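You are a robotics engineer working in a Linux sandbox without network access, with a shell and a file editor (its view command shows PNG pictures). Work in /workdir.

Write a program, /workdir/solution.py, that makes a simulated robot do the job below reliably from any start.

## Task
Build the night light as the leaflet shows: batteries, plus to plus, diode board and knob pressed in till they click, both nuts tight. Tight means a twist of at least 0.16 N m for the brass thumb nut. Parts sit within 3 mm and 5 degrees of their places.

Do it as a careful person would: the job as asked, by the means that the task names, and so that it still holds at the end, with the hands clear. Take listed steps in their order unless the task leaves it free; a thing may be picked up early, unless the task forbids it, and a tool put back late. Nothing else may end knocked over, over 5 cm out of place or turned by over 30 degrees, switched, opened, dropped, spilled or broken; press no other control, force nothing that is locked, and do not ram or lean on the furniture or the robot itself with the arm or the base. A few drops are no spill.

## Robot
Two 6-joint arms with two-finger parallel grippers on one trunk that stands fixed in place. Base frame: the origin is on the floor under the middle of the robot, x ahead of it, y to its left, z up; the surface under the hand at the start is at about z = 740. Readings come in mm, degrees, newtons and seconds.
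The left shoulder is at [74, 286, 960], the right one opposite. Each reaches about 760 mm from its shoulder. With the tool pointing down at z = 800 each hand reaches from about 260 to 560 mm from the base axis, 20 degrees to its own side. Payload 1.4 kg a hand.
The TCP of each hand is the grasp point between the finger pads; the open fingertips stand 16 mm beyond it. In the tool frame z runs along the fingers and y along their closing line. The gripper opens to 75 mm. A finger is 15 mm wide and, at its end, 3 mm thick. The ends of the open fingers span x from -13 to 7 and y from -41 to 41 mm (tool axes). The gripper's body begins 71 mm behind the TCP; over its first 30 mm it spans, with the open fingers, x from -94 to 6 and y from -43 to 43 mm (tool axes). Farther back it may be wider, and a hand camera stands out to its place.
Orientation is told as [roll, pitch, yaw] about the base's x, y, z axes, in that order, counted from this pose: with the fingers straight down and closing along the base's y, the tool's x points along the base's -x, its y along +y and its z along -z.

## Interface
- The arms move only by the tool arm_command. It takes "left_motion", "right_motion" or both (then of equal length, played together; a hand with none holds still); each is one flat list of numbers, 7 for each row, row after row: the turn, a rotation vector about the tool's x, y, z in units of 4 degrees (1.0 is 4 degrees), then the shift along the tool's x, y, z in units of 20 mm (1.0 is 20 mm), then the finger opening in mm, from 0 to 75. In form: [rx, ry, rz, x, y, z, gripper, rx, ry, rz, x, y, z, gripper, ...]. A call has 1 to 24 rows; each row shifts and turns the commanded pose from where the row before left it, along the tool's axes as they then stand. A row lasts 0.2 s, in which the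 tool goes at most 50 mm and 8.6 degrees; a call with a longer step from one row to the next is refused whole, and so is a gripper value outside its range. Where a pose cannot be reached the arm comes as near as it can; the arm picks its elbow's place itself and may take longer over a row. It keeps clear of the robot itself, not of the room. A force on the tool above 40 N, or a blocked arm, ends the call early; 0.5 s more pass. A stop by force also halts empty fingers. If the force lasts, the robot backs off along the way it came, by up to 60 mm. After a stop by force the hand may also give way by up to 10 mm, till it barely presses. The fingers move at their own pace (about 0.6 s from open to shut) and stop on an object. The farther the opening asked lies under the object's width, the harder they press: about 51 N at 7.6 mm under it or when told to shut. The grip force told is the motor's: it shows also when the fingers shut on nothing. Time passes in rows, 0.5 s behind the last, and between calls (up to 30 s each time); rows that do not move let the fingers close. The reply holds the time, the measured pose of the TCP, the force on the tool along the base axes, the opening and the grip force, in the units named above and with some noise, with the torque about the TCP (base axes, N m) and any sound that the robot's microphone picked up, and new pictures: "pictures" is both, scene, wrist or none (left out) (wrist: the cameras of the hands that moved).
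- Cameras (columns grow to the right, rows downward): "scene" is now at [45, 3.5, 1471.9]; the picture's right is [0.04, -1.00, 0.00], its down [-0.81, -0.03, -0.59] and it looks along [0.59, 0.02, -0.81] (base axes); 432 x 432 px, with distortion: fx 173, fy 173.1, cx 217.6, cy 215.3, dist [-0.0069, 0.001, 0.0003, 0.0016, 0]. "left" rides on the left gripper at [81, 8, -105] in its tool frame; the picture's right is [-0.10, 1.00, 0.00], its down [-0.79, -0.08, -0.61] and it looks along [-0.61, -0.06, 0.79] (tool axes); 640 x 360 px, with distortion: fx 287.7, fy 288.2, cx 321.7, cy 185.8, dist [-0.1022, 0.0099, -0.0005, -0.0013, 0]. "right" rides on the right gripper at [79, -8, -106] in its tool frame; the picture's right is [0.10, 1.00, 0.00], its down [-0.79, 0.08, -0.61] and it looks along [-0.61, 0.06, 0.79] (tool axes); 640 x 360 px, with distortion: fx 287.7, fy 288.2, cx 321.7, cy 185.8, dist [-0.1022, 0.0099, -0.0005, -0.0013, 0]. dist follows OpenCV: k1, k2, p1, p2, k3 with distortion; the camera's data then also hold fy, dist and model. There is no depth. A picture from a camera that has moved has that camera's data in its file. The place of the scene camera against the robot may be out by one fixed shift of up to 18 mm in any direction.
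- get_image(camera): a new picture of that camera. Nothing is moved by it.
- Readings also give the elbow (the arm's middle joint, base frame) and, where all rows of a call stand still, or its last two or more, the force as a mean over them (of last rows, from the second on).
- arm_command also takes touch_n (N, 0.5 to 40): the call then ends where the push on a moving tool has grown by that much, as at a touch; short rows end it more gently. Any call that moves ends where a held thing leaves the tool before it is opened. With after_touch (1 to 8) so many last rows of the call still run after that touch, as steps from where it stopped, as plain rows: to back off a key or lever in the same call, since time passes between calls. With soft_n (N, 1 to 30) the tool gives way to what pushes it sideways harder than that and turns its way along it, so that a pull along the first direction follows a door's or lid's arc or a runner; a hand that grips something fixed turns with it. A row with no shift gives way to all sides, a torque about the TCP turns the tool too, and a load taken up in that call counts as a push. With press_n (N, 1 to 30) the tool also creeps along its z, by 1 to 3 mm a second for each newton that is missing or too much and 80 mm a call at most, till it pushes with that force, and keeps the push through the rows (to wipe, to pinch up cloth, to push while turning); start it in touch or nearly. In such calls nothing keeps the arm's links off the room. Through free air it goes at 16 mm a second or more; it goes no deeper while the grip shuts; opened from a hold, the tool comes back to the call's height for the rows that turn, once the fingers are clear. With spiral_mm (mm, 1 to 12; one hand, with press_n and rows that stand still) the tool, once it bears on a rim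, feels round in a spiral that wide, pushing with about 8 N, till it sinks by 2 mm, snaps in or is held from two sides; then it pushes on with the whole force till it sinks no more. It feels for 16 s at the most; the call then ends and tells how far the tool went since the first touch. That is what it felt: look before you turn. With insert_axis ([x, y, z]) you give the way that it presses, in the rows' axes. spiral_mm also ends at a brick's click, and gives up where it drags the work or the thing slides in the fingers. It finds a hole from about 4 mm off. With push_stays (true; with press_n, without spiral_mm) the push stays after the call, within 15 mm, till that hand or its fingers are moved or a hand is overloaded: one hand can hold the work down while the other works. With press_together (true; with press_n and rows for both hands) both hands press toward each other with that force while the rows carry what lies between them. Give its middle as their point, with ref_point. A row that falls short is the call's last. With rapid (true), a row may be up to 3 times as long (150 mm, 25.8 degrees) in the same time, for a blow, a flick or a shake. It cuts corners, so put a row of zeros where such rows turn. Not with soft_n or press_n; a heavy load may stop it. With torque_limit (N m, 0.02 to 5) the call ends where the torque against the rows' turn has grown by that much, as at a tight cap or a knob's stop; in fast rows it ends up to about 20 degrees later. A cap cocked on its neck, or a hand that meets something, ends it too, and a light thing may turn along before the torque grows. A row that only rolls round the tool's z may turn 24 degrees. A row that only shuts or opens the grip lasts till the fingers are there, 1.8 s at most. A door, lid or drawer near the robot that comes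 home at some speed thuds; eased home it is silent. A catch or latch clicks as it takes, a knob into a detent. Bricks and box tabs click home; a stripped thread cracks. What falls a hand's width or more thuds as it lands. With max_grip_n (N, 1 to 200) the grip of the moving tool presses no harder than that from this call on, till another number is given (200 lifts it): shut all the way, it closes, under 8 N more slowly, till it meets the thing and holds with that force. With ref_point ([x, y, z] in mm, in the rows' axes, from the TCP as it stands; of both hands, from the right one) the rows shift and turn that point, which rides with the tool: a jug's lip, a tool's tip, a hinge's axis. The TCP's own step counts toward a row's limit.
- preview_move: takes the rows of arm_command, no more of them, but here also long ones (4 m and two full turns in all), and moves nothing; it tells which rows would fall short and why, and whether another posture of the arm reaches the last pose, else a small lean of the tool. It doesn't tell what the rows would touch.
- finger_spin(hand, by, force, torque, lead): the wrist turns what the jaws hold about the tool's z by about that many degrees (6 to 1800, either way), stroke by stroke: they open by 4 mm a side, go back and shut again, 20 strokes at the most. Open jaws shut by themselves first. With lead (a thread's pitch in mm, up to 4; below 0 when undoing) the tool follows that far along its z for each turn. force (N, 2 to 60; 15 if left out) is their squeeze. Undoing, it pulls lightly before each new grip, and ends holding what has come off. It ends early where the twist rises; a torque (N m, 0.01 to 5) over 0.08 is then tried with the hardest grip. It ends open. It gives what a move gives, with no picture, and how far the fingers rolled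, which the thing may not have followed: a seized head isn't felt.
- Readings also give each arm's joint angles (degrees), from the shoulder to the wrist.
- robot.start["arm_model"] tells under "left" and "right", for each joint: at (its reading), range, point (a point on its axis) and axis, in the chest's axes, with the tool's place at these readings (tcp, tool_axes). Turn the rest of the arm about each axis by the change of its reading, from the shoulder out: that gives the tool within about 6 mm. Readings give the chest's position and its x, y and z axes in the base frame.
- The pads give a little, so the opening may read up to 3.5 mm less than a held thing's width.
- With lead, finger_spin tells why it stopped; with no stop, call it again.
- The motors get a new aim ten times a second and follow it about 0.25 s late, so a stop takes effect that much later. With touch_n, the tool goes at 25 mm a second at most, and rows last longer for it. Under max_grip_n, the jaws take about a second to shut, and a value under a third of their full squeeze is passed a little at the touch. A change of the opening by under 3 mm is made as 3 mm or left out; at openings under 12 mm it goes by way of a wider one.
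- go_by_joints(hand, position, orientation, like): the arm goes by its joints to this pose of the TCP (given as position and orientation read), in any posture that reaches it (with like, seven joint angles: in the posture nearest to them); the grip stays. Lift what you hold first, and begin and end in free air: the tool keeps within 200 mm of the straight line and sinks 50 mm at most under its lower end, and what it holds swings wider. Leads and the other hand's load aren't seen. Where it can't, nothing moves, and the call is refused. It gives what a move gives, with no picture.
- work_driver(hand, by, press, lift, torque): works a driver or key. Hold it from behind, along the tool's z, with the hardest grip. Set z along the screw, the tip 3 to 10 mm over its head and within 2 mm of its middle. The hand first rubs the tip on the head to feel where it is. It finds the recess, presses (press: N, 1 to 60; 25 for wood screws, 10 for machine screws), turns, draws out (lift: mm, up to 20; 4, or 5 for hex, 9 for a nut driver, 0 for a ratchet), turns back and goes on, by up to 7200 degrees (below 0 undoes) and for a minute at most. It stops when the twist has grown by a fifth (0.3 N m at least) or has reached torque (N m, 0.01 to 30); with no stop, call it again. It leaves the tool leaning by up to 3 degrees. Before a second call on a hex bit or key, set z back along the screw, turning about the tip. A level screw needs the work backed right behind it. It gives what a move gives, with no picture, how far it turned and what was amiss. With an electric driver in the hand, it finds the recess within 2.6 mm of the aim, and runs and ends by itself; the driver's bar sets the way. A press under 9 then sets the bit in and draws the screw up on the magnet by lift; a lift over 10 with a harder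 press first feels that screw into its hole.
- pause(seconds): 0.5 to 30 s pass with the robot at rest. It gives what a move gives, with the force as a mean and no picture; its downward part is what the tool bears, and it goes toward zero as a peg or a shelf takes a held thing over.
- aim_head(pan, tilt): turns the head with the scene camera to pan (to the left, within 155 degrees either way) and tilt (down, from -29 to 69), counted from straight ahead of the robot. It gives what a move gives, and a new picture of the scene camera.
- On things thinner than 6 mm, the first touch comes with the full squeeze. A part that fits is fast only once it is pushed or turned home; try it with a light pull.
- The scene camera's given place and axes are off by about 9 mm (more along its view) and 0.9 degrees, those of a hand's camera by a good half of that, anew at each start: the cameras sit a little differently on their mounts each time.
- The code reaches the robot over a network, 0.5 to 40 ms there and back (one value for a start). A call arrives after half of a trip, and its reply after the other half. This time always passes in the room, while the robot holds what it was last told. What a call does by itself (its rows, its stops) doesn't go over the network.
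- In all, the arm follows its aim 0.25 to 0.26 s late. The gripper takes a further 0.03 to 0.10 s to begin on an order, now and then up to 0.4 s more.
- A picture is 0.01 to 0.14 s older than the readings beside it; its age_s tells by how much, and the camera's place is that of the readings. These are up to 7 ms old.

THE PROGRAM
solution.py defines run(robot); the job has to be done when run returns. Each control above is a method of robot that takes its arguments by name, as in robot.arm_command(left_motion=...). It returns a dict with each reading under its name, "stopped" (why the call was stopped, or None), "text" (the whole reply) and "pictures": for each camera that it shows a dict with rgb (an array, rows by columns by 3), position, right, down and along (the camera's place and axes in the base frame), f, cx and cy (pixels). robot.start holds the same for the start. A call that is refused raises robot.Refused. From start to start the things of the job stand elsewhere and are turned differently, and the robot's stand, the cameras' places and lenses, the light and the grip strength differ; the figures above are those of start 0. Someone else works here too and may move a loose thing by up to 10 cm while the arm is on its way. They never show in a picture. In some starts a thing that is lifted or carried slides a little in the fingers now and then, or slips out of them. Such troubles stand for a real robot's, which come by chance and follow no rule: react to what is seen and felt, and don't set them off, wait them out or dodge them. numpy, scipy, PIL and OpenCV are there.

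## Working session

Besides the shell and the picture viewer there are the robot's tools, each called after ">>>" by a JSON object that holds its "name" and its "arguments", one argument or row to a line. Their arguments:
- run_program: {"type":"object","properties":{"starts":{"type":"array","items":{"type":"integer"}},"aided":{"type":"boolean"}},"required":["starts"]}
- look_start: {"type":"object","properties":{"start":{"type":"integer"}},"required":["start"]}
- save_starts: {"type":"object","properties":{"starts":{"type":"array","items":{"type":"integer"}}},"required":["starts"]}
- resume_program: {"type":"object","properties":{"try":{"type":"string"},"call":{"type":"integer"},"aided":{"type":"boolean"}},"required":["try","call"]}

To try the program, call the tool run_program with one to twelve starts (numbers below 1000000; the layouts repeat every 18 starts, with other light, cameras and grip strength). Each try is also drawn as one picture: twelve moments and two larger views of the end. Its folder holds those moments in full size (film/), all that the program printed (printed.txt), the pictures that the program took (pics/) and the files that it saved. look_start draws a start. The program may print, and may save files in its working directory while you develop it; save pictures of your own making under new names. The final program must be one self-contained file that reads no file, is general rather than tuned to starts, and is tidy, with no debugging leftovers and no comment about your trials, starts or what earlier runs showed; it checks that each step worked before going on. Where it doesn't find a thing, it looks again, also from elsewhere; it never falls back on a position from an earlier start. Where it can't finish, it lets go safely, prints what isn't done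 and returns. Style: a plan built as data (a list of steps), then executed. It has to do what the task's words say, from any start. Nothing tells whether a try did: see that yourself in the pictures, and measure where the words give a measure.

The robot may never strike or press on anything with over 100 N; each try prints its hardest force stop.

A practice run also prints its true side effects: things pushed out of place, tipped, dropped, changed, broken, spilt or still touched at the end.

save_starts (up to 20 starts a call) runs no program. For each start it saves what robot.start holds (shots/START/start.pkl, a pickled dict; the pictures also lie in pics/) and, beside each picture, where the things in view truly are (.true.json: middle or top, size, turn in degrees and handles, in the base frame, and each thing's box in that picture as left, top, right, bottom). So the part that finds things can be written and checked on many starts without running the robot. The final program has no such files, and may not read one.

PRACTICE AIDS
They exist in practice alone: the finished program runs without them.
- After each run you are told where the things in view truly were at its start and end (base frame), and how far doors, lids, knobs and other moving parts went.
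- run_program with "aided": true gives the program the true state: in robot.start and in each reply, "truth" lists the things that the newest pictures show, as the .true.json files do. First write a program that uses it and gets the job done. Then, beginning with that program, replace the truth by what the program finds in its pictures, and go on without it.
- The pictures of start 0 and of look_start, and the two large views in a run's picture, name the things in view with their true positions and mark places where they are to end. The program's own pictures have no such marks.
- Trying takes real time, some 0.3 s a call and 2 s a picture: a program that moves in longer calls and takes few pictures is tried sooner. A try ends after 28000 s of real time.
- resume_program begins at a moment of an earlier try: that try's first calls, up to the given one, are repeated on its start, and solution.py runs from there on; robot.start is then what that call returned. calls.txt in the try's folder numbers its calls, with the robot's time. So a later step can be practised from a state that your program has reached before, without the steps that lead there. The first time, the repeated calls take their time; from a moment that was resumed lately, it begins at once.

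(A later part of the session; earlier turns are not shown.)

```bash
cd /workdir; cat src/m5_arm.py src/m8_job.py
```

```text
# -------------------------------------------------------------------- arms

class Arm(ArmModel):
    """Drives one arm in joint space, making up for its calibration errors and its friction."""

    def __init__(self, robot, belief, side):
        super().__init__(belief, side, robot.start, robot.start["pictures"][side])
        self.robot, self.reply = robot, robot.start
        self.command, self.grip, self.load, self.taken = self.motors.copy(), 75.0, None, None
        self.droop = np.array([0.0, -0.3, 0.25, -0.2, 0.0, 0.0])
        self.friction = np.array([0.35, 1.3, 0.9, 1.1, 1.15, 0.95])
        self.kick = np.array([self.friction * 1.5] * 2)
        self.heard, self.parked, self.grasp, self.way_out = "", False, None, UP

    def anchor(self):
        """Sets the robot's commanded pose anew, since it creeps off the sum of the rows. For free air only."""
        with contextlib.suppress(self.robot.Refused):
            self.reply = self.robot.go_by_joints(hand=self.side, like=list(self.reply[self.side + "_joint angles"]),
                                                 **pose_reading(chain(self.sign, self.command)[0]))
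            self.take_reading(self.reply)

    def motors_for(self, joints):
        return joints - self.bias(joints - self.errors[self.OFFSET])

    def room(self, T, sink=10.0, elbow=0.0):
        """Degrees left to a joint limit, the stand or a least elbow angle, at tool poses of any leading shape."""
        motors = self.joints_for(T) - self.bias(self.motors)
        return np.fmin(joint_room(motors), np.fmin(stand_gap(self.sign, motors, sink) / 2, motors[..., 2] - elbow))

    def links(self, joints):
        """Points along the arm from its elbow to its fingers, for true joint angles."""
        tool, points, _ = self.chain(joints)
        return np.concatenate([np.linspace(a, b, 6) for a, b in itertools.pairwise([*points[2:5], tool[:3, 3]])])

    def play(self, commands, grip=None, picture=False, **options):
        """Sends joint commands as rows; one row each, unless the step is too long for one."""
        self.grip = self.grip if grip is None else float(np.clip(grip, 0, 75))
        rows, last, longest = [], self.command, 3 if options.get("rapid") else 1
        for command in np.clip(commands, JOINT_LOW - (5, 8, 12, 1.7, 5, 1.7), JOINT_HIGH + (5, 4, 5, 1.7, 5, 1.7)):
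            for count in itertools.count(1):
                poses = chain(self.sign, np.linspace(last, command, count + 1))[0]
                steps = np.array([to_twist(inverse(a) @ b) for a, b in zip(poses, poses[1:])])
                if (np.linalg.norm(steps.reshape(-1, 2, 3), axis=2) < np.array([48, 8.4]) * longest).all():
                    break
            rows += [[*(step[3:] / 4), *(step[:3] / 20), self.grip] for step in steps]
            last = command
        for first in range(0, len(rows), 24):
            motion = [float(v) for row in rows[first:first + 24] for v in row]
            shot = "wrist" if picture and first + 24 >= len(rows) else "none"
            self.reply = self.robot.arm_command(**{self.side + "_motion": motion}, pictures=shot, **options)
            self.heard += self.reply["text"]
            if self.reply["stopped"] or "out of reach" in self.reply["text"]:
                self.take_reading(self.reply)
                self.command = last = self.motors.copy()
                if self.reply["stopped"] or abs(np.array(rows)[:, :6]).max() > 1e-3:
                    raise Trouble(f"the {self.side} arm has stopped short: {self.reply['stopped'] or 'out of reach'}")
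        self.command = last
        self.take_reading(self.reply, self.command - self.droop)

    def follow(self, path, extra=0, learn=True, **options):
        """Follows true joint angles, leading each joint by its friction. Extra is added to the commands."""
        targets = np.array([self.motors_for(q) for q in path])
        commands, last, way = [], self.motors - self.BACKLASH * self.lag, np.zeros(6)
        run = np.zeros(6)
        for target in targets:
            step = target - last
            moving = abs(step) > 0.06
            run = np.where(moving, np.where(step * way > 0, run, 0) + abs(step), run)
            way, last = np.where(moving, np.sign(step), way), np.where(moving, target, last)
            held = np.where(way == 0, self.motors, target + self.BACKLASH * way)
            commands.append(held + self.droop + self.friction * way)
        if self.load and self.load.kind in STAGES:
            extra = np.array([self.bearing(q, self.chain(q)[0][:3, 3], (0, 0, BASE_WEIGHT)) for q in path])
        commands = np.array(commands) + extra
        self.play([*commands, commands[-1]], **options)
        if learn:
            miss = np.where(run > 0.4, np.clip(held - self.motors, -0.8, 0.8), 0)
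            self.droop += 0.5 * miss
            self.friction += 0.15 * miss * way

    def reaching(self, T):
        """True joint angles for tool poses that have to be within reach."""
        joints = self.joints_for(T)
        if joint_room(joints - self.bias(self.motors)).min() < -1.5:
            raise Trouble(f"the {self.side} arm does not reach that far")
        return joints

    def straight(self, goal, step=10.0):
        """True joint angles along a straight line of the tool."""
        start = self.pose
        twist = to_twist(inverse(start) @ goal)
        count = int(max(np.linalg.norm(twist[:3]), np.linalg.norm(twist[3:]) * 4) / step) + 1
        return self.reaching(np.array([start @ from_twist(twist * (k + 1) / count) for k in range(count)]))

    def glide(self, goal, step=10.0, **options):
        self.follow(self.straight(goal, step), **options)

    def back_out(self):
        """Draws the hand out of whatever it is in."""
        goals = [shifted(self.pose, self.way_out * distance) for distance in (50, 30, 15)]
        goals, self.way_out = [goal for goal in goals if self.room(goal) > 0], UP
        if self.pose[2, 3] < TABLE_Z + 170:
            self.follow(self.straight(goals[0], 7) if goals else [self.joints - (0, 3, 0, 0, 0, 0)], learn=False)

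    def resting(self):
        """The command under which the joints stay where they are without any strain."""
        return self.motors + self.droop

    def nudge(self, change, **options):
        """Moves joints by fractions of a degree with one short pulse, and learns how hard that has to be."""
        way = np.sign(change) * (abs(change) > 0.035)
        size, index = np.minimum(abs(change), 0.6), ((way > 0).astype(int), np.arange(6))
        rest, before = self.resting(), self.motors
        self.play([rest + way * (self.kick[index] + 1.8 * size), rest], rapid=True, **options)
        self.kick[index] += abs(way) * 1.3 * np.clip(size - way * (self.motors - before), -0.3, 0.25)
        self.kick = np.clip(self.kick, 0.7 * self.friction, 2.6 * self.friction)

    def correction(self, points, targets, joints):
        """The change of some joints that takes points of the tool to targets, and the miss that would be left."""
        _, origins, axes = self.chain(self.joints)
        J = RAD * np.cross(axes, points[:, None] - origins).transpose(0, 2, 1) * np.isin(np.arange(6), joints)
        rise = float(1 in joints)
        A = np.r_[J[:, :2].reshape(-1, 6), rise * J[:, 2].mean(0)[None]]
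        wanted = np.r_[(targets - points)[:, :2].ravel(), rise * (targets - points)[:, 2].mean()]
        change = np.linalg.solve(A.T @ A + np.diag([1e-3, 1e-3, 1e-3, 0.02, 0.02, 0.05]), A.T @ wanted)
        return change, np.linalg.norm(J[:, :2, 3:] @ change[3:], axis=1).max()

    def set_grip(self, opening, **options):
        self.play([self.command] * 2, grip=opening, **options)

    def shut(self, force):
        """Shuts the fingers with at most so much force, and waits for them."""
        self.play([self.resting()] * 2, grip=0, max_grip_n=force)
        for _ in range(4):
            before = self.opening
            self.set_grip(0)
            if abs(before - self.opening) < 0.5 and self.reply[self.side + "_grip_force"] > min(force / 2, 20):
                break

    def holds(self):
        """Whether the shut fingers stand as far apart as the last grasp should leave them."""
        return abs(self.opening - self.grasp.width + 1) < min(3 + abs(self.grasp.lean) / 5, self.opening + 1)

    def bearing(self, joints, point, force):
        """What to add to the joint commands for the tool to press with a force at a point."""
        _, origins, axes = self.chain(joints)
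        return (axes * np.cross(point - origins, force)).sum(1) / 1000 / STIFFNESS


# --------------------------------------------------------------- the bench

ON_TABLE = np.array([1, 1, 0.03, 0.01, 0.01, 0.5])
# Where the left hand looks over the table from: x, y, yaw and opening. The right one mirrors it.
OUTLOOKS = [(230, 430, 25, 75), (400, 480, 90, 32), (400, 400, 10, 8), (460, 300, 90, 8),
            (460, 300, -90, 8), (380, 110, -90, 8), (380, 120, -15, 8), (230, 130, -20, 8)]


class Bench:
    """The robot, what it believes about the things on the table, and its basic skills."""

    def __init__(self, robot):
        self.robot, self.belief = robot, Belief()
        self.arms = [Arm(robot, self.belief, side) for side in ("left", "right")]
        kinds = (BASE, *BOARDS, TOP, WALNUT_FRAME, WHITE_FRAME, *PANES, DIODE, BATTERY, BATTERY, NUT, NUT, KNOB)
        self.things = [Thing(self.belief, kind) for kind in kinds]
        self.base, self.board = self.all_of(BASE, PANE_BOARD)
        self.wall, self.table = Thing(self.belief, wall_kind(0, np.zeros((0, 2)))), None
        self.obstacles = [*self.things, self.wall]
        self.fitted, self.homes, self.tried = set(), {}, {thing: [] for thing in self.things}
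        self.drawn = np.zeros(3)

    def all_of(self, *kinds):
        return [thing for thing in self.things if thing.kind in kinds]

    def others(self, part):
        return [thing for thing in self.obstacles if thing is not part]

    def partner(self, arm):
        return self.arms[arm is self.arms[0]]

    def loose(self):
        """The things that still lie about."""
        return [thing for thing in self.things if thing.holder in (None, self.board)]

    # ---- looking

    def view(self, arm):
        if not arm.reply.get("pictures", {}).get(arm.side):
            arm.reply["pictures"] = self.robot.get_image(camera=arm.side)["pictures"]
        return View(arm, arm.reply["pictures"][arm.side], self.things)

    def search(self, wanted, outlooks):
        """Looks for things from some outlooks, each a free arm with a tool pose and an opening."""
        search = Search(self.belief, self.things)
        for arm, T, opening in outlooks:
            if not arm.load and arm.room(T) > 0:
                self.travel(arm, T, grip=opening, picture=True)
                view = self.view(arm)
                if opening > 28:
                    view.track(Hand(arm))
                    view.draw_mask()
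                search.add(view)
        search.find_all(wanted, self.arms)

    def overviews(self, aside):
        """Outlooks over the whole table, or others near them."""
        return [(arm, at(x - 20 * aside, arm.sign * (y - 35 * aside), 950 - 10 * aside, arm.sign * (yaw + 20 * aside)) @ DOWN, opening)
                for arm in self.arms for x, y, yaw, opening in OUTLOOKS]

    def close_views(self, thing):
        """Outlooks on the place where a thing was last."""
        target, outlooks = np.r_[thing.position[:2], TABLE_Z], []
        for arm in sorted(self.arms, key=lambda arm: np.linalg.norm(target - shoulder(arm.sign))):
            poses = [] if arm.load or len(outlooks) > 2 else [self.gaze(arm, target, 290, turn) for turn in (-75, -25, 25, 75)]
            outlooks += [(arm, T, 8) for T in poses if T is not None]
        return outlooks

    def locate(self, wanted):
        """Looks for those of the things that are not known: first where they were, then everywhere."""
        for aside in (None, 0, 1):
            missing = [thing for thing in wanted if not thing.known]
            if missing and aside is not None:
                self.search(missing, self.overviews(aside))
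            elif len(missing) == 1 and missing[0].position.any():
                self.search(missing, self.close_views(missing[0]))

    def measure_table(self):
        """The table is taken to end where the things on it end; the leaflet stands behind them."""
        corners = np.concatenate([moved(thing.pose, thing.kind.corners) for thing in self.loose() if thing.known])[:, :2]
        self.table = self.table or (np.maximum(corners.min(0), (STAND_FRONT + 10, -np.inf)), corners.max(0))
        self.wall.kind = wall_kind(self.table[1][0], corners)
        self.wall.put(at(z=TABLE_Z), np.zeros(6))

    def look_at_part(self, arm, part):
        """Updates a part that is about to be taken. The pane board guides the hand to its panes and to what they hide."""
        view, before = self.view(arm), part.position
        panes = [pane for pane in self.all_of(*PANES) if pane.holder is self.board]
        screened = part.kind.spins is not None and any(
            hidden(before[None] + 7 * UP, arm.camera[:3, 3], pane.pose, pane.kind.solids, 10).any() for pane in panes)
        if screened or part in panes:
            if view.track(self.board, ON_TABLE * 6) is False:
                raise Trouble("the pane board is not where it was", self.board)
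            seen = view.track(part, None if screened else (0.2, 4, 0.2, 2, 0.1, 0.5), part.pose, 0.45, not screened)
        else:
            seen = view.track(part, (8, 8, 2, 3, 3, 5))
        if not seen and not screened:
            raise Trouble(f"the {part.name} is not where it was", part)
        if np.linalg.norm(before - part.position) > 15:
            raise Trouble(f"the {part.name} has been moved")

    def look_at_base(self, arm):
        """Updates the base and the part in the hand."""
        if self.view(arm).track(self.base, ON_TABLE * 8) is False:
            raise Trouble("the base is not where it was", self.base)
        if arm.load:
            self.look_at_load(arm)

    def look_at_load(self, arm, first=False):
        """Updates the part in a hand, which may have slid between the pads."""
        view, part, tip = self.view(arm), arm.load, arm.pose @ pose(TIP)
        if part.kind in PANES:
            # Seen edge on, a pane would not betray a slip, so its pose is worked out afresh each time.
            part.put(arm.pose @ arm.taken, (0.8, 0.25, 0.8, 0.5, 1, 0.5), arm, tip)
            view.track(part, least=0.4)
        elif view.track(part, sliding(part), tip, 0.4, not first) is False:
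            raise Trouble(f"the {part.name} does not sit in the hand as it should")
        if not arm.holds():
            raise Trouble(f"the {part.name} has left the hand")

    def look_from_side(self, arm):
        """A hand's own camera hardly sees its load slide along the line of sight, so the other hand's camera has a look."""
        other, part, tip = self.partner(arm), arm.load, pose(TIP)
        post = self.side_post(arm)
        if post is None:
            return
        self.go(other, post)
        arm.play([arm.command], picture=True)
        own, side = self.view(arm), self.view(other)
        side.things = [*self.things, Hand(arm)]
        with self.belief.supposing():
            part.put(arm.pose @ arm.taken, sliding(part) * (1, 0.7, 1, 0.3, 0.7, 0.3), arm, arm.pose @ tip)
            seen = all(view.track(thing, least=least) for view, thing, least in (
                (own, self.base, 0.55), (side, self.base, 0.55), (side, part, 0.6), (own, part, 0.4)))
            slide = to_twist(inverse(tip) @ part.local @ inverse(arm.taken) @ tip) * (1, 0, 1, 0, 1, 0)
        note(f"    side {seen} slide {slide} before", to_twist(inverse(tip) @ part.local @ inverse(arm.taken) @ tip))  # dbg
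        if seen:
            arm.taken = tip @ from_twist(slide) @ inverse(tip) @ arm.taken
            part.put(arm.pose @ arm.taken, (0.5, 0.35, 0.5, 0.6, 0.6, 0.6), arm, arm.pose @ tip)
            own.track(part, least=0.4)
        self.park(other)

    # ---- moving

    def travel(self, arm, goal, **options):
        """Goes to a tool pose through free air, with the other hand out of the way."""
        if not self.partner(arm).parked:
            self.park(self.partner(arm))
        if arm.room(goal) < 0:
            raise Trouble(f"the {arm.side} arm does not reach that far")
        self.go(arm, goal, **options)

    def go(self, arm, goal, grip=None, **options):
        """The fingers take their new opening on the way, so they first have to be clear of what they stand round."""
        arm.parked = False
        if grip is not None:
            if min(clearance(arm.pose, hand_spheres(opening), self.obstacles)[0] for opening in np.linspace(arm.opening, grip, 4)) < 8:
                arm.back_out()
            arm.grip = grip
        arm.anchor()
        arm.follow(route(arm, arm.joints_for(goal), [*self.obstacles, Hand(self.partner(arm))]), **options)

    def park(self, arm):
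        self.go(arm, at(270, arm.sign * 420, 950, arm.sign * 30) @ DOWN)
        arm.parked = True

    def side_post(self, arm):
        """The pose of the other hand from which its camera best sees the part in this one, and the base, or None."""
        other, part, hand = self.partner(arm), arm.load, Hand(arm)
        view = View(other, self.robot.start["pictures"][other.side], [*self.things, hand])
        spheres, sight, best = hand_spheres(other.opening), unit(part.position - arm.camera[:3, 3]), (0, None)
        for heading, dip, distance, swing, lean in itertools.product(range(0, 360, 15), (27, 42), (230, 290), (-60, 0, 60), (0, 25)):
            ray, T = (rz(heading) @ ry(dip))[:3, 0], rz(heading) @ ry(-lean) @ rz(swing) @ DOWN
            T = shifted(T, part.position - ray * distance - (T @ other.eye)[:3, 3])
            screened = (T @ other.eye)[0, 3] < STAND_FRONT + 10
            if other.load or screened or other.room(T) < 6 or clearance(T, spheres, [*self.obstacles, hand])[0] < 25:
                continue
            joints, beside = other.joints_for(T), np.linalg.norm((moved(T, spheres[:, :3]) - arm.pose[:3, 3])[:, :2], axis=1)
            if (beside - spheres[:, 3]).min() > 110 and np.linalg.norm(other.links(joints)[:, None] - arm.links(arm.joints), axis=2).min() > 140:
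                with self.belief.supposing():
                    other.motors = other.motors_for(joints)
                    worth = view.prominence(part) * view.prominence(self.base) ** 0.3
                worth *= np.linalg.norm(np.cross(ray, sight)) * (0.3 + abs(ray @ arm.pose[:3, 1]))
                best = max(best, (worth, T), key=lambda post: post[0])
        note(f"    post {best[0]}", best[0] and to_twist(best[1] @ DOWN))  # dbg
        return best[1]

    def gaze(self, arm, target, distance, turn=0):
        """A tool pose from which the camera sees a point from about so far, or None."""
        outward = target - shoulder(arm.sign)
        heading = np.arctan2(outward[1], outward[0]) / RAD
        for lean, swing in itertools.product((0, 12, 24, 36), (0, 25, -25)):
            T = rz(heading) @ ry(-lean) @ rz(turn + swing) @ DOWN
            T = shifted(T, target - moved(T @ arm.eye, unit((0, -0.3, 1)) * distance))
            if arm.room(T) > 5 and clearance(T, hand_spheres(75), self.obstacles)[0] > 20:
                return T
        return None

    def spots(self, part):
        """Poses in which a part could be laid down with room around it."""
        kind, others = part.kind, [thing for thing in self.others(part) if thing.holder is not part]
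        low, high = self.table[0] + (0 if part is self.base else 12), self.table[1]
        spots = np.array([at(x, y, TABLE_Z - kind.low[2], yaw) for x in np.arange(low[0] + kind.high[1] + 1, 540, 25)
                          for y in range(-450, 451, 25) for yaw in range(0, 360, 60 if kind.spins == 2 else 30)])
        corners = kind.corners @ spots[:, :2, :3].transpose(0, 2, 1) + spots[:, None, :2, 3]
        spots = spots[((corners > low) & (corners < high)).all((1, 2))]
        spheres = load_spheres(kind.solids[:1] if part is self.base else kind.solids, np.eye(4), 25)
        gaps = clearance(spots, spheres, others, table=False)
        spots = spots[gaps >= np.clip(np.sort(gaps)[-40:].min(initial=18), 9, 18)]
        if part.kind in LAYERS:
            board = self.all_of(FRAME_BOARD)[0]
            rails = np.array([board.pose @ at(0, y, RAIL_TOP, yaw) for y in range(-90, 91, 10) for yaw in (0, 180)])
            spots = np.r_[spots, rails[clearance(rails, spheres, [t for t in others if t is not board], table=False) > 14]]
        return spots

    # ---- taking and leaving

    def steer(self, arm, points, targets, joints, tolerance, tries=8):
        """Nudges the wrist till points of the tool lie over their targets, both given as functions. Counts the nudges."""
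        for count in range(tries + 1):
            change, miss = arm.correction(points(), targets(), joints)
            if miss < tolerance or count == tries:
                note(f"    steer {count} miss {miss:.2f} {change}")  # dbg
                return count
            arm.nudge(change * (0, 0, 0, 1, 1, 1))

    def grip(self, part, move, force):
        """Goes to a part and shuts the fingers on it."""
        arm, grasp = move.arm, move.grasp

        def above(distance):
            return part.pose @ approach([grasp], distance)[0]

        def tips():
            return moved(arm.pose, [TIP])

        def on_course():
            return moved(above(distance_to(arm, part, grasp)), [TIP])
        opening, depth = min(grasp.width + 2 * move.gap, 75), part.kind.high[2] - moved(grasp.tool, TIP)[2]
        high = next((distance for distance in (max(depth + 20, 45), 45) if arm.room(above(distance)) > 3), 28)
        self.tried[part].append(move)
        self.homes.setdefault(part, part.pose)
        self.travel(arm, above(high), grip=max(opening, 45), picture=True)
        arm.way_out = part.pose[:3, :3] @ grasp.away
        self.look_at_part(arm, part)
        for _ in range(2):
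            if np.linalg.norm(tips() - on_course()) > (5 if depth > 15 else 10):
                arm.glide(above(high))
        arm.glide(above(18), step=6, grip=opening, picture=True)
        self.look_at_part(arm, part)
        self.steer(arm, tips, on_course, (3, 4), 0.35 * move.gap, 3)
        if abs((tips() - on_course()) @ arm.pose[:3, 1]) > move.gap + 1:
            raise Trouble(f"the fingers do not come round the {part.name}")
        for _ in range(3):
            if abs(distance_to(arm, part, grasp)) > 1.2:
                arm.glide(above(0), step=6)
        note("    grasp err", to_twist(inverse(above(0)) @ arm.pose))  # dbg
        if distance_to(arm, part, grasp) > 4.5:
            raise Trouble(f"the fingers do not get down to the {part.name}", part)
        arm.shut(force)
        arm.grasp = grasp
        if not arm.holds():
            raise Trouble(f"the fingers have not closed on the {part.name}", part)

    def take(self, part, move):
        """Grips a part and lifts it."""
        arm = move.arm
        self.grip(part, move, 200)
        slotted, low = part.holder is self.board, arm.pose
        self.attach(arm, part, move.grasp)
        arm.glide(shifted(low, arm.way_out * 26), step=4 if slotted else 7, picture=True)
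        arm.way_out = UP
        if slotted and self.view(arm).track(self.board, ON_TABLE * 3) is False:
            arm.glide(low, step=4)
            self.let_go(arm, part.pose, ON_TABLE, self.board)
            raise Trouble(f"the board has come up with the {part.name}", self.board)
        self.look_at_load(arm, first=True)
        note("    in hand", to_twist(part.local @ move.grasp.square), arm.opening, arm.reply[arm.side + "_ft_force"])  # dbg

    def draw_board(self, pane, move):
        """Draws the board nearer by a pane. Lifted by a leaning hand, the pane would jam in its slot."""
        arm = move.arm
        self.grip(pane, move, 20)
        start, wanted = arm.pose, DRAW - self.drawn
        arm.glide(shifted(start, wanted), step=4, learn=False)
        lag = wanted - (arm.pose - start)[:3, 3]
        arm.glide(shifted(start, wanted + lag * (0.8, 0, 0)), step=4, learn=False)
        drawn = (arm.pose - start)[:3, 3] * (1, 0, 0)
        self.drawn += drawn
        self.board.put(shifted(self.board.pose, drawn), ON_TABLE * 3)
        arm.play([arm.resting()] * 2)
        arm.set_grip(24)
        arm.back_out()
        self.board.forget()
        self.locate([self.board])

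    def attach(self, arm, part, grasp):
        """The pads centre the part and square it up; along the pads it stays as it lay."""
        tip = pose(TIP)
        slip = to_twist(inverse(arm.pose @ tip) @ part.pose @ grasp.tool @ tip)
        round_one = part.kind.spins == 2
        held = arm.pose @ tip @ from_twist(slip * (1, 0, 1, 0.3, 1, 0)) @ inverse(grasp.square @ tip)
        sigma = (0.8, 0.35, 0.6) + ((0.5, 0.5, 0.1) if round_one else (1.2 + abs(grasp.lean) / 3, 1.2, 0.7))
        part.put(held, sigma, arm, arm.pose @ tip)
        arm.load, arm.taken = part, part.local

    def tool_for(self, arm, goal, height=0.0):
        return shifted(goal, UP * height) @ inverse(arm.load.local)

    def let_go(self, arm, place, sigma, holder=None, gap=4.0):
        """Opens the fingers and draws back from a part that now stands at the given place."""
        part, grasp = arm.load, arm.grasp
        arm.play([arm.resting()] * 2)
        arm.set_grip(grasp.width + 2 * gap)
        arm.load = None
        part.put(place, sigma, holder)
        away = place[:3, :3] @ grasp.away
        arm.glide(shifted(arm.pose, away * 26), step=7, picture=True)

    def lay_down(self, arm, goal):
        """Sets the held part down on the table."""
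        part = arm.load
        self.travel(arm, self.tool_for(arm, goal, 22), picture=True)
        self.look_at_load(arm)
        arm.glide(self.tool_for(arm, goal, 6), step=6)
        arm.glide(self.tool_for(arm, goal, -4), step=4, learn=False)
        place = at(*part.position[:2], goal[2, 3], yaw_of(part.pose))
        self.let_go(arm, place, ON_TABLE * 2 + (0, 0, 0.3, 0, 0, 0), gap=6)
        if not self.view(arm).track(part, ON_TABLE * 8):
            part.forget()
            self.locate([part])
        if not part.known:
            raise Trouble(f"the {part.name} does not lie where it was put")

    def put_aside(self, arm):
        """Lays the held part down nearby; a pane goes back into its holder."""
        part, grasp = arm.load, arm.grasp
        if part.kind in PANES:
            return self.lay_down(arm, self.homes[part])
        spots = self.spots(part)
        costs = reach_costs(arm, spots, [grasp], True)[:, 0] + np.linalg.norm(spots[:, :3, 3] - part.position, axis=1) / 100
        for n in costs.argsort():
            if np.isfinite(costs[n]) and crowding(spots[n], [grasp], True, 5, self.others(part))[0] < 1:
                return self.lay_down(arm, spots[n])
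        raise Trouble(f"there is no room for the {part.name}")

    def free(self, arm):
        """After a mishap, gets a hand clear of what it touches and checks that it still has its load."""
        if arm.load and not arm.holds():
            arm.load.forget()
            arm.load = None
        if not arm.load and not arm.grip:
            arm.set_grip(arm.opening + 8)
        if not arm.parked:
            arm.back_out()

    def planner(self, part):
        return Planner(self.arms, part, self.obstacles, self.tried[part])

    def carry(self, part, goals, lift=28):
        """Takes a part in a grip that serves one of the goals, by way of other spots if need be."""
        for _ in range(3):
            move = self.planner(part).plan(goals(), lift, lambda: self.spots(part))
            note(f"  {part.name}: {move.arm.side} cost {move.cost:.1f} final {move.final} gap {move.gap} tool {to_twist(move.grasp.tool @ DOWN)} goal {to_twist(move.goal)}")  # dbg
            if part.kind in PANES and not move.final:
                self.draw_board(part, move)
            else:
                self.take(part, move)
                if move.final:
                    return move
                self.lay_down(move.arm, move.goal)
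            self.tried[part].pop()
        raise Trouble(f"the {part.name} cannot be brought within reach")

    def offset(self, part, place):
        """How far a part is from its place on the base, in the base's axes."""
        local = inverse(self.base.pose) @ part.pose
        return local[:3, 3] - place[:3, 3]


def sliding(part):
    """By about how much a part may slide in the fingers, at their tips and in the tool's axes."""
    return np.array((3, 0.3, 4, 0, 0, 0) if part.kind.spins == 2 else (5, 0.5, 5, 2, 8, 2))


def distance_to(arm, part, grasp):
    """How far the fingertips still are from a grasp, along its way in."""
    return (moved(inverse(part.pose) @ arm.pose, TIP) - moved(grasp.tool, TIP)) @ grasp.away
```

```bash
cd /workdir; cat src/m9_plan.py
```

```text
# ----------------------------------------------------------------- seating

THREAD, TIGHT = 6.5, 0.22
AIMS = np.array([(0, 0), (0, 0), (1, 0), (-1, 0), (0, 1), (0, -1), (2, 0), (-2, 0), (0, 0)])


class Seat:
    """Where a part belongs on the base.

    It may be turned by any of the turns. It meets its guides at the given points of its own, drop
    millimetres above its place, and canted so that one end leads. It is on them once it has sunk by
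    the catch, no more than play aside. After a miss the aim is shifted by strides along and across the base.
    """

    def __init__(self, place, turns, drop, guides, catch=3.0, play=4.0, strides=(0.8, 0.7), cant=0.0):
        self.places, self.guides = np.array([place @ rz(turn) for turn in turns]), np.array(guides, float)
        self.drop, self.catch, self.play, self.aims = drop, catch, play, AIMS * strides
        self.entries = [at(-way * cant / 5, 0, drop + self.guides[-1, 0] * cant * RAD) @ ry(way * cant) for way in (1, -1)]


class Landing:
    """Brings the part in a hand down to one of the places of its seat."""

    def __init__(self, bench, arm, seat, place):
        self.bench, self.arm, self.part, self.seat, self.place = bench, arm, arm.load, seat, place
        self.entry = max(seat.entries, key=lambda entry: arm.room(bench.tool_for(arm, self.goal @ entry), 50, STEADY_ELBOW))

    @property
    def goal(self):
        return self.bench.base.pose @ self.place

    @property
    def height(self):
        return self.bench.offset(self.part, self.place)[2]

    @property
    def gap(self):
        """How far the part is above the tops of its guides."""
        return self.height - self.entry[2, 3]

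    @property
    def centred(self):
        return np.linalg.norm(self.bench.offset(self.part, self.place)[:2]) < self.seat.play

    @property
    def lever(self):
        """How far the part sinks for each degree of the shoulder."""
        return RAD * (np.linalg.norm((self.part.position - shoulder(self.arm.sign))[:2]) - 20)

    def guides(self):
        return moved(self.part.pose, self.seat.guides)

    def look(self):
        """Looks again after the part has borne on the base."""
        self.bench.base.loosen(ON_TABLE * 0.3)
        self.arm.strain(0.15)
        self.bench.look_at_base(self.arm)

    def land(self, finish):
        """Sets the part onto its guides, aiming anew till finish has got it home from there."""
        bench, arm = self.bench, self.arm
        bench.travel(arm, bench.tool_for(arm, self.goal @ self.entry, 18), picture=True)
        bench.look_at_base(arm)
        arm.heard, failures = "", 0
        for count, aim in enumerate(self.seat.aims):
            if count % 3 == 1 and self.part.kind not in LAYERS:
                with contextlib.suppress(Trouble):
                    bench.look_from_side(arm)
            self.hover(aim)
            self.sink()
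            note("    landed", aim, bench.offset(self.part, self.place), self.gap, truth(bench, arm, self.part))  # dbg
            if "snap" in arm.heard or self.gap < -self.seat.catch and self.centred:
                if finish():
                    return
                failures += 1
            arm.glide(shifted(arm.pose, UP * max(9, 8 - self.gap)), step=5, learn=False)
            if failures == 3:
                break
            arm.anchor()
        raise Trouble(f"the {self.part.name} does not find its way into its place")

    def hover(self, aim):
        """Holds the part where the shoulder alone would swing it onto its guides, or by the aim beside them."""
        bench, arm, joints = self.bench, self.arm, (1, 3, 4, 5)

        def targets():
            return moved(bench.base.pose @ at(*aim) @ self.place @ self.entry, self.seat.guides)
        for count in range(4):
            for _ in range(3):
                if 2.5 < self.gap < 8 and arm.correction(self.guides(), targets(), joints)[1] < 3.5:
                    break
                touching = arm.reaching(bench.tool_for(arm, self.goal @ self.entry))
                arm.glide(arm.chain(touching - (0, 5 / self.lever, 0, 0, 0, 0))[0], step=5)
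            bench.look_at_base(arm)
            if not bench.steer(arm, self.guides, targets, joints, 0.5 if count else 0.3, 5):
                break
        note("    hover", bench.offset(self.part, self.place), self.gap, arm.motors.round(), arm.droop)  # dbg

    def sink(self):
        """Lets the shoulder down till the part bears on something, and works it in if it has not sunk."""
        arm = self.arm
        sink = np.array([0, arm.friction[1] + (self.gap + max(self.seat.catch, 1) + 3) / self.lever, 0, 0, 0, 0])
        arm.play([arm.resting() + sink * share for share in (0.6, 0.75, 0.9, 1, 1)])
        note("    sunk", self.bench.offset(self.part, self.place), self.gap, arm.reply[arm.side + "_ft_force"])  # dbg
        for count in range(3):
            if self.gap < -self.seat.catch - 0.5 or count and self.gap > -2.5:
                break
            self.rub(3, 3.0 if self.part.kind in PANES else 2.4)
            note("    rubbed", self.bench.offset(self.part, self.place), self.gap, arm.reply[arm.side + "_ft_force"])  # dbg
        self.look()

    def rub(self, force, size):
        """Bears down and works the wrist round in a spiral, out to size times its friction."""
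        arm, angles = self.arm, np.arange(15) * np.pi / 3
        middle = arm.resting() + arm.bearing(arm.joints, self.guides().mean(0), -UP * force) + arm.friction * (0, 1, 0, 0, 0, 0)
        ways = np.c_[np.zeros((15, 3)), np.cos(angles), np.sin(angles), np.cos(1.5 * angles)]
        arm.play([middle, *(middle + arm.friction * ways * np.linspace(1.3, size, 15)[:, None]), middle, middle])

    def lower(self):
        """Slides the part down its guides. Tells whether it has got to its place."""
        bench, arm = self.bench, self.arm
        for count in range(5):
            if self.height < 1.5:
                break
            if count > 2:
                self.rub(6, 2)
            else:
                arm.glide(bench.tool_for(arm, self.goal, max(self.height - 22, -3)), step=4, learn=False)
            note("    lowered", bench.offset(self.part, self.place), arm.reply[arm.side + "_ft_force"])  # dbg
        self.look()
        misses = self.guides() - moved(self.goal, self.seat.guides)
        note("    down", misses.ravel())  # dbg
        return (abs(misses) < (4.5, 4.5, 9)).all() and misses[:, 2].mean() < 4.5

    def press(self):
        """Bears down on the part with growing force. Tells whether it has clicked."""
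        arm = self.arm
        for force in (4, 8, 12, 17, 22, 27, 31):
            push = arm.bearing(arm.joints, self.goal[:3, 3], -UP * force)
            end = arm.resting() + push + arm.friction * np.clip(push / 1.5, -1, 1) * (0, 1, 0, 0, 0, 0)
            with contextlib.suppress(Trouble):
                arm.play([*np.linspace(arm.command, end, 4)[1:], end])
            note("    press", force, arm.reply[arm.side + "_ft_force"], arm.pose[:3, 3], sounds(arm))  # dbg
            if "snap" in arm.heard or arm.reply["stopped"] or np.linalg.norm(arm.reply[arm.side + "_ft_force"]) > 34:
                break
        arm.play(np.linspace(arm.command, arm.resting(), 3)[1:])
        arm.strain(0.25)
        self.bench.base.loosen(ON_TABLE * 0.7)
        return "snap" in arm.heard

    def leave(self, gap=4.0):
        """Lets go of the seated part and looks at it."""
        bench, arm, part = self.bench, self.arm, self.part
        bench.fitted.add(part)
        bench.base.kind = GROWTH.get(part.kind, bench.base.kind)
        bench.let_go(arm, self.goal, (0.4, 0.4, 0.4, 0.4, 0.3, 0.3), bench.base, gap)
        part.known = part.kind not in GROWTH
        bench.base.loosen(ON_TABLE * 0.5)
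        bench.look_at_base(arm)
        seen = part.known and bench.view(arm).track(part, (4, 2, 6, 5, 8, 3), self.goal)
        note("  left", bench.offset(part, self.place), tilt_of(part.local), truth(bench, arm, part))  # dbg
        if part.kind in PANES and not (seen and self.height < 3 and tilt_of(part.local) < 5):
            bench.fitted.remove(part)
            raise Trouble(f"the {part.name} does not stand in its slot")


class Spindle:
    """One hand's strokes about a post. A nut goes down as the yaw falls."""

    def __init__(self, bench, arm, nut, seat):
        self.bench, self.arm, self.nut, self.place = bench, arm, nut, seat.places[0]
        (self.start,), (self.span,) = sweeps(arm, self.axis[None], bench.others(nut))

    @property
    def axis(self):
        return self.bench.base.pose @ self.place

    @property
    def height(self):
        return self.bench.offset(self.nut, self.place)[2]

    @property
    def yaw(self):
        middle = self.start - self.span / 2
        return middle + wrapped(yaw_of(inverse(self.axis) @ self.arm.pose @ DOWN) - middle)

    def mount(self, height):
        """Takes the nut to be on its post, at a height over its place."""
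        self.nut.put(shifted(self.axis, UP * height), np.full(6, 0.01), self.bench.base)

    def swing(self, goal, height, force, step, **options):
        """Turns the hand about the post, bearing down with a force."""
        arm, yaws = self.arm, np.linspace(self.yaw, goal, int(abs(goal - self.yaw) / step) + 2)[1:]
        tools = nut_tool(self.axis, yaws, height)
        if arm.load:
            tools = tools @ pose(moved(inverse(nut_tool(np.eye(4), 0)), (0, 0, 0)) - self.nut.local[:3, 3])
        path = arm.reaching(tools)
        arm.follow(path, np.array([arm.bearing(q, self.axis[:3, 3], -UP * force) for q in path]), False, rapid=True, **options)

    def takes_thread(self, landing):
        """Gives the held nut a first stroke, a look and a light pull. Tells whether it stays on."""
        arm = self.arm
        self.swing(self.start - self.span, THREAD - 0.5, 2.5, 12, picture=True)
        landing.look()
        centred, before = landing.centred, arm.pose[2, 3]
        note("    turned", self.bench.offset(self.nut, self.place), self.span, truth(self.bench, arm, self.nut))  # dbg
        arm.play([arm.resting() + arm.bearing(arm.joints, self.axis[:3, 3], UP * 3.5) - arm.friction * (0, 1, 0, 0, 0, 0)] * 3)
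        note("    pull", arm.pose[2, 3] - before)  # dbg
        if centred and arm.pose[2, 3] - before < 3:
            return True
        self.swing(self.start, THREAD + 10, 0, 12)
        return False

    def stroke(self, torque):
        """Goes back with open fingers, grips the nut and turns it. Tells whether the torque was reached."""
        bench, arm, height = self.bench, self.arm, self.height
        level = max(height - 3, 0)
        arm.play([arm.resting()] * 2, grip=42)
        arm.anchor()
        self.swing(self.start, level, 0, 22, picture=True)
        bench.base.loosen(ON_TABLE * 0.4)
        bench.look_at_base(arm)
        for _ in range(2):
            tool = nut_tool(self.axis, self.yaw, level)
            if (abs(tool - arm.pose)[:3, 3] > (4, 4, 3)).any():
                note("    level", (arm.pose - tool)[:3, 3])  # dbg
                arm.glide(tool, learn=False)
        arm.shut(200)
        if abs(arm.opening - 23) > 3:
            arm.set_grip(42, picture=True)
            raise Trouble("the fingers have missed the nut", None if bench.view(arm).track(self.nut, (1, 1, 2, 0, 0, 0)) else self.nut)
        before = self.yaw
        try:
            self.swing(self.start - self.span, level - 0.3, 1, 16 if height > 1 else 10, torque_limit=torque)
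        except Trouble:
            if "torque" not in (arm.reply["stopped"] or ""):
                raise
        self.mount(height - (before - self.yaw) / 360)
        note(f"    stroke {before - self.yaw:.0f} h {height:.1f} {bool(arm.reply['stopped'])}", to_twist(inverse(self.axis) @ arm.pose @ DOWN)[:3], arm.reply[arm.side + "_ft_force"], arm.reply[arm.side + "_torque"], arm.opening, arm.reply[arm.side + "_grip_force"], sounds(arm))  # dbg
        return bool(arm.reply["stopped"])


# ------------------------------------------------------------------- steps

MOVING_COST = 9.0


def fetch(bench, part, seat):
    """Takes a part in a grip that serves its seat. Gives the landing that is to follow."""
    def goals():
        return bench.base.pose @ seat.places
    if part.holder in bench.arms:
        arm = part.holder
        costs = reach_costs(arm, goals(), [arm.grasp], True, seat.drop + 18, True)[:, 0]
        if arm.grasp.exact and np.isfinite(costs.min()):
            return Landing(bench, arm, seat, seat.places[costs.argmin()])
        bench.put_aside(arm)
    move = bench.carry(part, goals, seat.drop + 18)
    return Landing(bench, move.arm, seat, seat.places[abs(goals() - move.goal).sum((1, 2)).argmin()])


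def stack(bench, part, seat):
    """Lowers a part over its posts or into its slot."""
    landing = fetch(bench, part, seat)
    landing.land(landing.lower)
    landing.leave()


def click_in(bench, part, seat):
    """Presses a part into its place till it clicks."""
    landing = fetch(bench, part, seat)
    landing.land(landing.press)
    landing.leave(2 if part.kind is BATTERY else 4)


def start_nut(bench, nut, seat):
    """Sets a nut onto its post and turns it into the thread."""
    landing = fetch(bench, nut, seat)
    spindle = Spindle(bench, landing.arm, nut, seat)
    landing.place = spindle.place @ rz(yaw_of(inverse(spindle.axis) @ nut_tool(spindle.axis, spindle.start) @ nut.local))
    landing.land(lambda: spindle.takes_thread(landing))
    spindle.mount(THREAD)
    landing.arm.load = None
    return spindle


def return_to_nut(bench, nut, seat):
    """Brings open fingers round a nut that is on its post already."""
    spindle = max((Spindle(bench, arm, nut, seat) for arm in bench.arms), key=lambda spindle: spindle.span)
    arm, height = spindle.arm, np.clip(spindle.height, 0, THREAD)
    if spindle.span < 60:
        raise Trouble("no arm can turn the nut")
    spindle.mount(height)
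    bench.travel(arm, nut_tool(spindle.axis, spindle.start, height + 25), grip=42, picture=True)
    bench.look_at_base(arm)
    arm.glide(nut_tool(spindle.axis, spindle.start, height), step=6)
    return spindle


def screw_on(bench, nut, seat):
    """Turns a nut down its post till two strokes in a row have met the torque."""
    on_post = nut.holder not in bench.arms and np.linalg.norm(bench.offset(nut, seat.places[0])[:2]) < 8
    spindle = (return_to_nut if on_post else start_nut)(bench, nut, seat)
    arm, stops = spindle.arm, 0
    while stops < 2:
        if spindle.height < -4:
            raise Trouble("the nut does not get tight")
        stops = stops + 1 if spindle.stroke(TIGHT if spindle.height > -1.5 else 0.18) else 0
    arm.set_grip(42)
    if spindle.height > 3:
        raise Trouble("the nut jams on its way", nut)
    spindle.mount(0)
    bench.fitted.add(nut)
    arm.glide(shifted(arm.pose, UP * 26), step=7, learn=False, picture=True)
    bench.look_at_base(arm)
    note("  left", truth(bench, arm, nut))  # dbg


def choose_station(bench, steps):
    """The move of the base that serves the steps ahead best, or None if it is as good where it stands."""
    stations = np.r_[bench.base.pose[None], bench.spots(bench.base)]
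    standing = [pane for pane in bench.all_of(*PANES) if pane.known]
    cramped = np.maximum(30 - clearance(stations, np.array([(x, 0, 70, 75) for x in (-POST_X, 0, POST_X)]), standing, False), 0) / 15
    ahead = 0
    for step in reversed(steps):
        part = step.part(bench)
        if part.known and part in bench.loose():
            planner, places = bench.planner(part), step.seat.places[:1 if part.kind is NUT else None:3 if part.kind is KNOB else 1]
            costs = np.min([planner.estimate(stations @ place, step.seat.drop + 18) for place in places], 0)
            here = ahead + np.minimum(costs, 60) + cramped
            note(f"    station {part.name} now {costs[0]:.1f} best {costs.min():.1f}")  # dbg
            ahead = here if step is steps[0] or step.kind in PANES[1:] else np.minimum(here, here.min() + MOVING_COST + 4)
    mover = bench.planner(bench.base)
    costs = mover.taking[:, None] + MOVING_COST + ahead[:, None]
    few = (costs + mover.reach(stations, exact=True)).min((0, 2)).argsort()[:12]
    move = mover.move(costs[:, few] + mover.placing(stations[few], 28), stations[few], True)
    note(f"  station {len(stations)} {to_twist(move.goal)} {ahead[0]:.1f} {move.cost:.1f}")  # dbg
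    return move if move.cost < ahead[0] else None


def bring_base_within_reach(bench, steps):
    """Moves the base if that pays, unless the next part is in a hand or lies on it."""
    laden = heights(steps[0].part(bench).position[None], [bench.base])[0] > TABLE_Z
    move = None if laden or any(arm.load for arm in bench.arms) else choose_station(bench, steps)
    if move:
        note(f"  base: {move.arm.side} cost {move.grasp.cost:.1f} final True")  # dbg
        bench.take(bench.base, move)
        bench.lay_down(move.arm, move.goal)
        bench.tried[bench.base].pop()


# -------------------------------------------------------------------- plan

class Step(NamedTuple):
    text: str
    action: Callable
    kind: Kind
    number: int
    seat: Seat

    def part(self, bench):
        return bench.all_of(self.kind)[self.number]


def seat_of_battery(y):
    return Seat(at(CLIP_X, y, CLIP_FLOOR + 7), (0,), 10.3, [(-25, 0, -7), (25, 0, -7)], 1)


def seat_of_layer(count, turns, top=POST_TOP):
    return Seat(at(z=DECK + count * LAYER), turns, top - DECK - count * LAYER, [(-POST_X, 0, 0), (POST_X, 0, 0)], top - POST_TOP + 3)


def seat_of_nut(x):
    return Seat(at(x, 0, DECK + 3 * LAYER), range(0, 360, 30), POST_TOP - DECK - 3 * LAYER, [(0, 0, 0)], -2, 1.8)


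def seat_of_pane(y):
    return Seat(at(SLOT_X, y, DECK + 3 * LAYER - 18), (0,), 18, [(-39, 0, 0), (39, 0, 0)], 7.5, strides=(1.5, 0.6), cant=4)


PLAN = [
    Step("first battery, plus to plus", click_in, BATTERY, 0, seat_of_battery(CLIP_Y)),
    Step("second battery, plus to plus", click_in, BATTERY, 1, seat_of_battery(-CLIP_Y)),
    Step("diode board", click_in, DIODE, 0, Seat(at(SLOT_X, 0, DECK), (0, 180), 8.5, [(-35, 0, 0), (35, 0, 0)], 2)),
    Step("walnut frame", stack, WALNUT_FRAME, 0, seat_of_layer(0, (0, 180))),
    Step("white frame", stack, WHITE_FRAME, 0, seat_of_layer(1, (0, 180))),
    Step("top plate", stack, TOP, 0, seat_of_layer(2, (0,), SHAFT_TOP)),
    Step("first nut", screw_on, NUT, 0, seat_of_nut(POST_X)),
    Step("second nut", screw_on, NUT, 1, seat_of_nut(-POST_X)),
    Step("knob", click_in, KNOB, 0, Seat(at(SHAFT_X, 0, 45.5), range(0, 360, 30), 9.5, [(0, 0, 0)])),
    Step("orange pane", stack, ORANGE_PANE, 0, seat_of_pane(-SLOT_PITCH)),
    Step("green pane", stack, GREEN_PANE, 0, seat_of_pane(0)),
    Step("blue pane", stack, BLUE_PANE, 0, seat_of_pane(SLOT_PITCH)),
]
TRIES, TIME_LIMIT = 9, 3000


def recover(bench, trouble, thorough):
    """Gets the hands clear after a mishap, and finds again what may have moved."""
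    for arm in bench.arms:
        bench.free(arm)
    lost = getattr(trouble, "lost", None)
    if lost:
        lost.forget()
    for arm in bench.arms:
        if arm.load and arm.load.kind not in PANES and (lost is not bench.base or thorough):
            bench.locate([bench.base])
            bench.put_aside(arm)
    if thorough:
        for thing in bench.loose():
            thing.forget()
        bench.locate(bench.loose())


def execute(bench, steps):
    """Does the first of the steps, trying anew after mishaps. Tells whether it is done."""
    step, trouble, missing = steps[0], None, False
    part = step.part(bench)
    for count in range(TRIES):
        if count and max(arm.reply["time_s"] for arm in bench.arms) > TIME_LIMIT:
            break
        try:
            note(f"== {step.text} try {count} call {bench.robot.n} t {max(arm.reply['time_s'] for arm in bench.arms):.0f}")  # dbg
            snapshot(bench, len(steps))  # dbg
            if trouble:
                recover(bench, trouble, thorough=missing or count % 3 == 0)
            if part in bench.fitted:
                return True
            if bench.table is None:
                bench.locate(bench.loose())
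            bench.locate([bench.base, bench.board, part])
            missed_before, missing = missing, not (bench.base.known and part.known)
            if missing and missed_before:
                break
            if missing:
                raise Trouble(f"the {part.name if bench.base.known else 'base'} is nowhere to be seen")
            bench.measure_table()
            if step.kind not in PANES[1:]:
                bring_base_within_reach(bench, steps)
            step.action(bench, part, step.seat)
            return True
        except (Trouble, bench.robot.Refused) as mishap:
            trouble = mishap
            print(f"{step.text}: {trouble}")
            note(f"TROUBLE call {bench.robot.n}: {trouble}")  # dbg
    return part in bench.fitted


def withdraw(bench):
    """Lays down whatever is still held and takes the hands away."""
    for arm in bench.arms:
        for action in (bench.free, bench.put_aside, bench.park):
            with contextlib.suppress(Trouble, bench.robot.Refused):
                if arm.load if action == bench.put_aside else not arm.parked:
                    action(arm)


def run(robot):
    bench, steps = Bench(robot), list(PLAN)
    while steps and execute(bench, steps):
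        steps.pop(0)
    withdraw(bench)
    print("Not done: " + "; ".join(step.text for step in steps) if steps else "The night light is built.")
```

```bash
cd /workdir; for d in runs/029_* runs/030_* runs/032_* runs/033_* runs/034_*; do echo "$(basename $d): $(grep -h 'TROUBLE' $d/notes.txt 2>/dev/null | grep -E 'left the hand|sit in the hand' | sed -e 's/TROUBLE call //' -e 's/ has left the hand/ OUT/' -e 's/ does not sit in the hand as it should/ SIT/' -e 's/: the//' | tr '\n' ';')"; done; ls runs/034_start19; cat runs/034_start19/printed.txt | head -20
```

```text
029_start20: 
029_start22: 
029_start27: 
029_start89: 
030_start24: 
030_start32: 
032_start107: 
032_start31: 
032_start36: 
032_start38: 
032_start40: 
032_start43: 309 top plate OUT;
032_start45: 
032_start48: 
033_start36: 
033_start40: 
034_start19: 151 base OUT;437 nut SIT;
034_start21: 
034_start23: 
034_start26: 
034_start28: 
034_start29: 
034_start33: 
034_start34: 
034_start38: 
034_start40: 
034_start43: 
034_start48: 
calls.txt
film
film.png
log.pkl
notes.txt
pics
printed.txt
snaps.pkl
solution.py
diode board: the right arm has stopped short: stopped in row 14 (right hand): the held thing left the tool; the commanded pose is now the measured one
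diode board: the base has left the hand
top plate: the left arm has stopped short: stopped in row 5 (left hand): the held thing left the tool; the commanded pose is now the measured one
second nut: the nut does not sit in the hand as it should
second nut: the right arm has stopped short: stopped in row 1 (right hand): the held thing left the tool; the commanded pose is now the measured one
second nut: the nut has been moved
second nut: the nut is not where it was
second nut: the base is not where it was
second nut: the left arm has stopped short: stopped in row 6 (left hand): the held thing left the tool; the commanded pose is now the measured one
second nut: the nut is not where it was
Not done: second nut; knob; orange pane; green pane; blue pane
```

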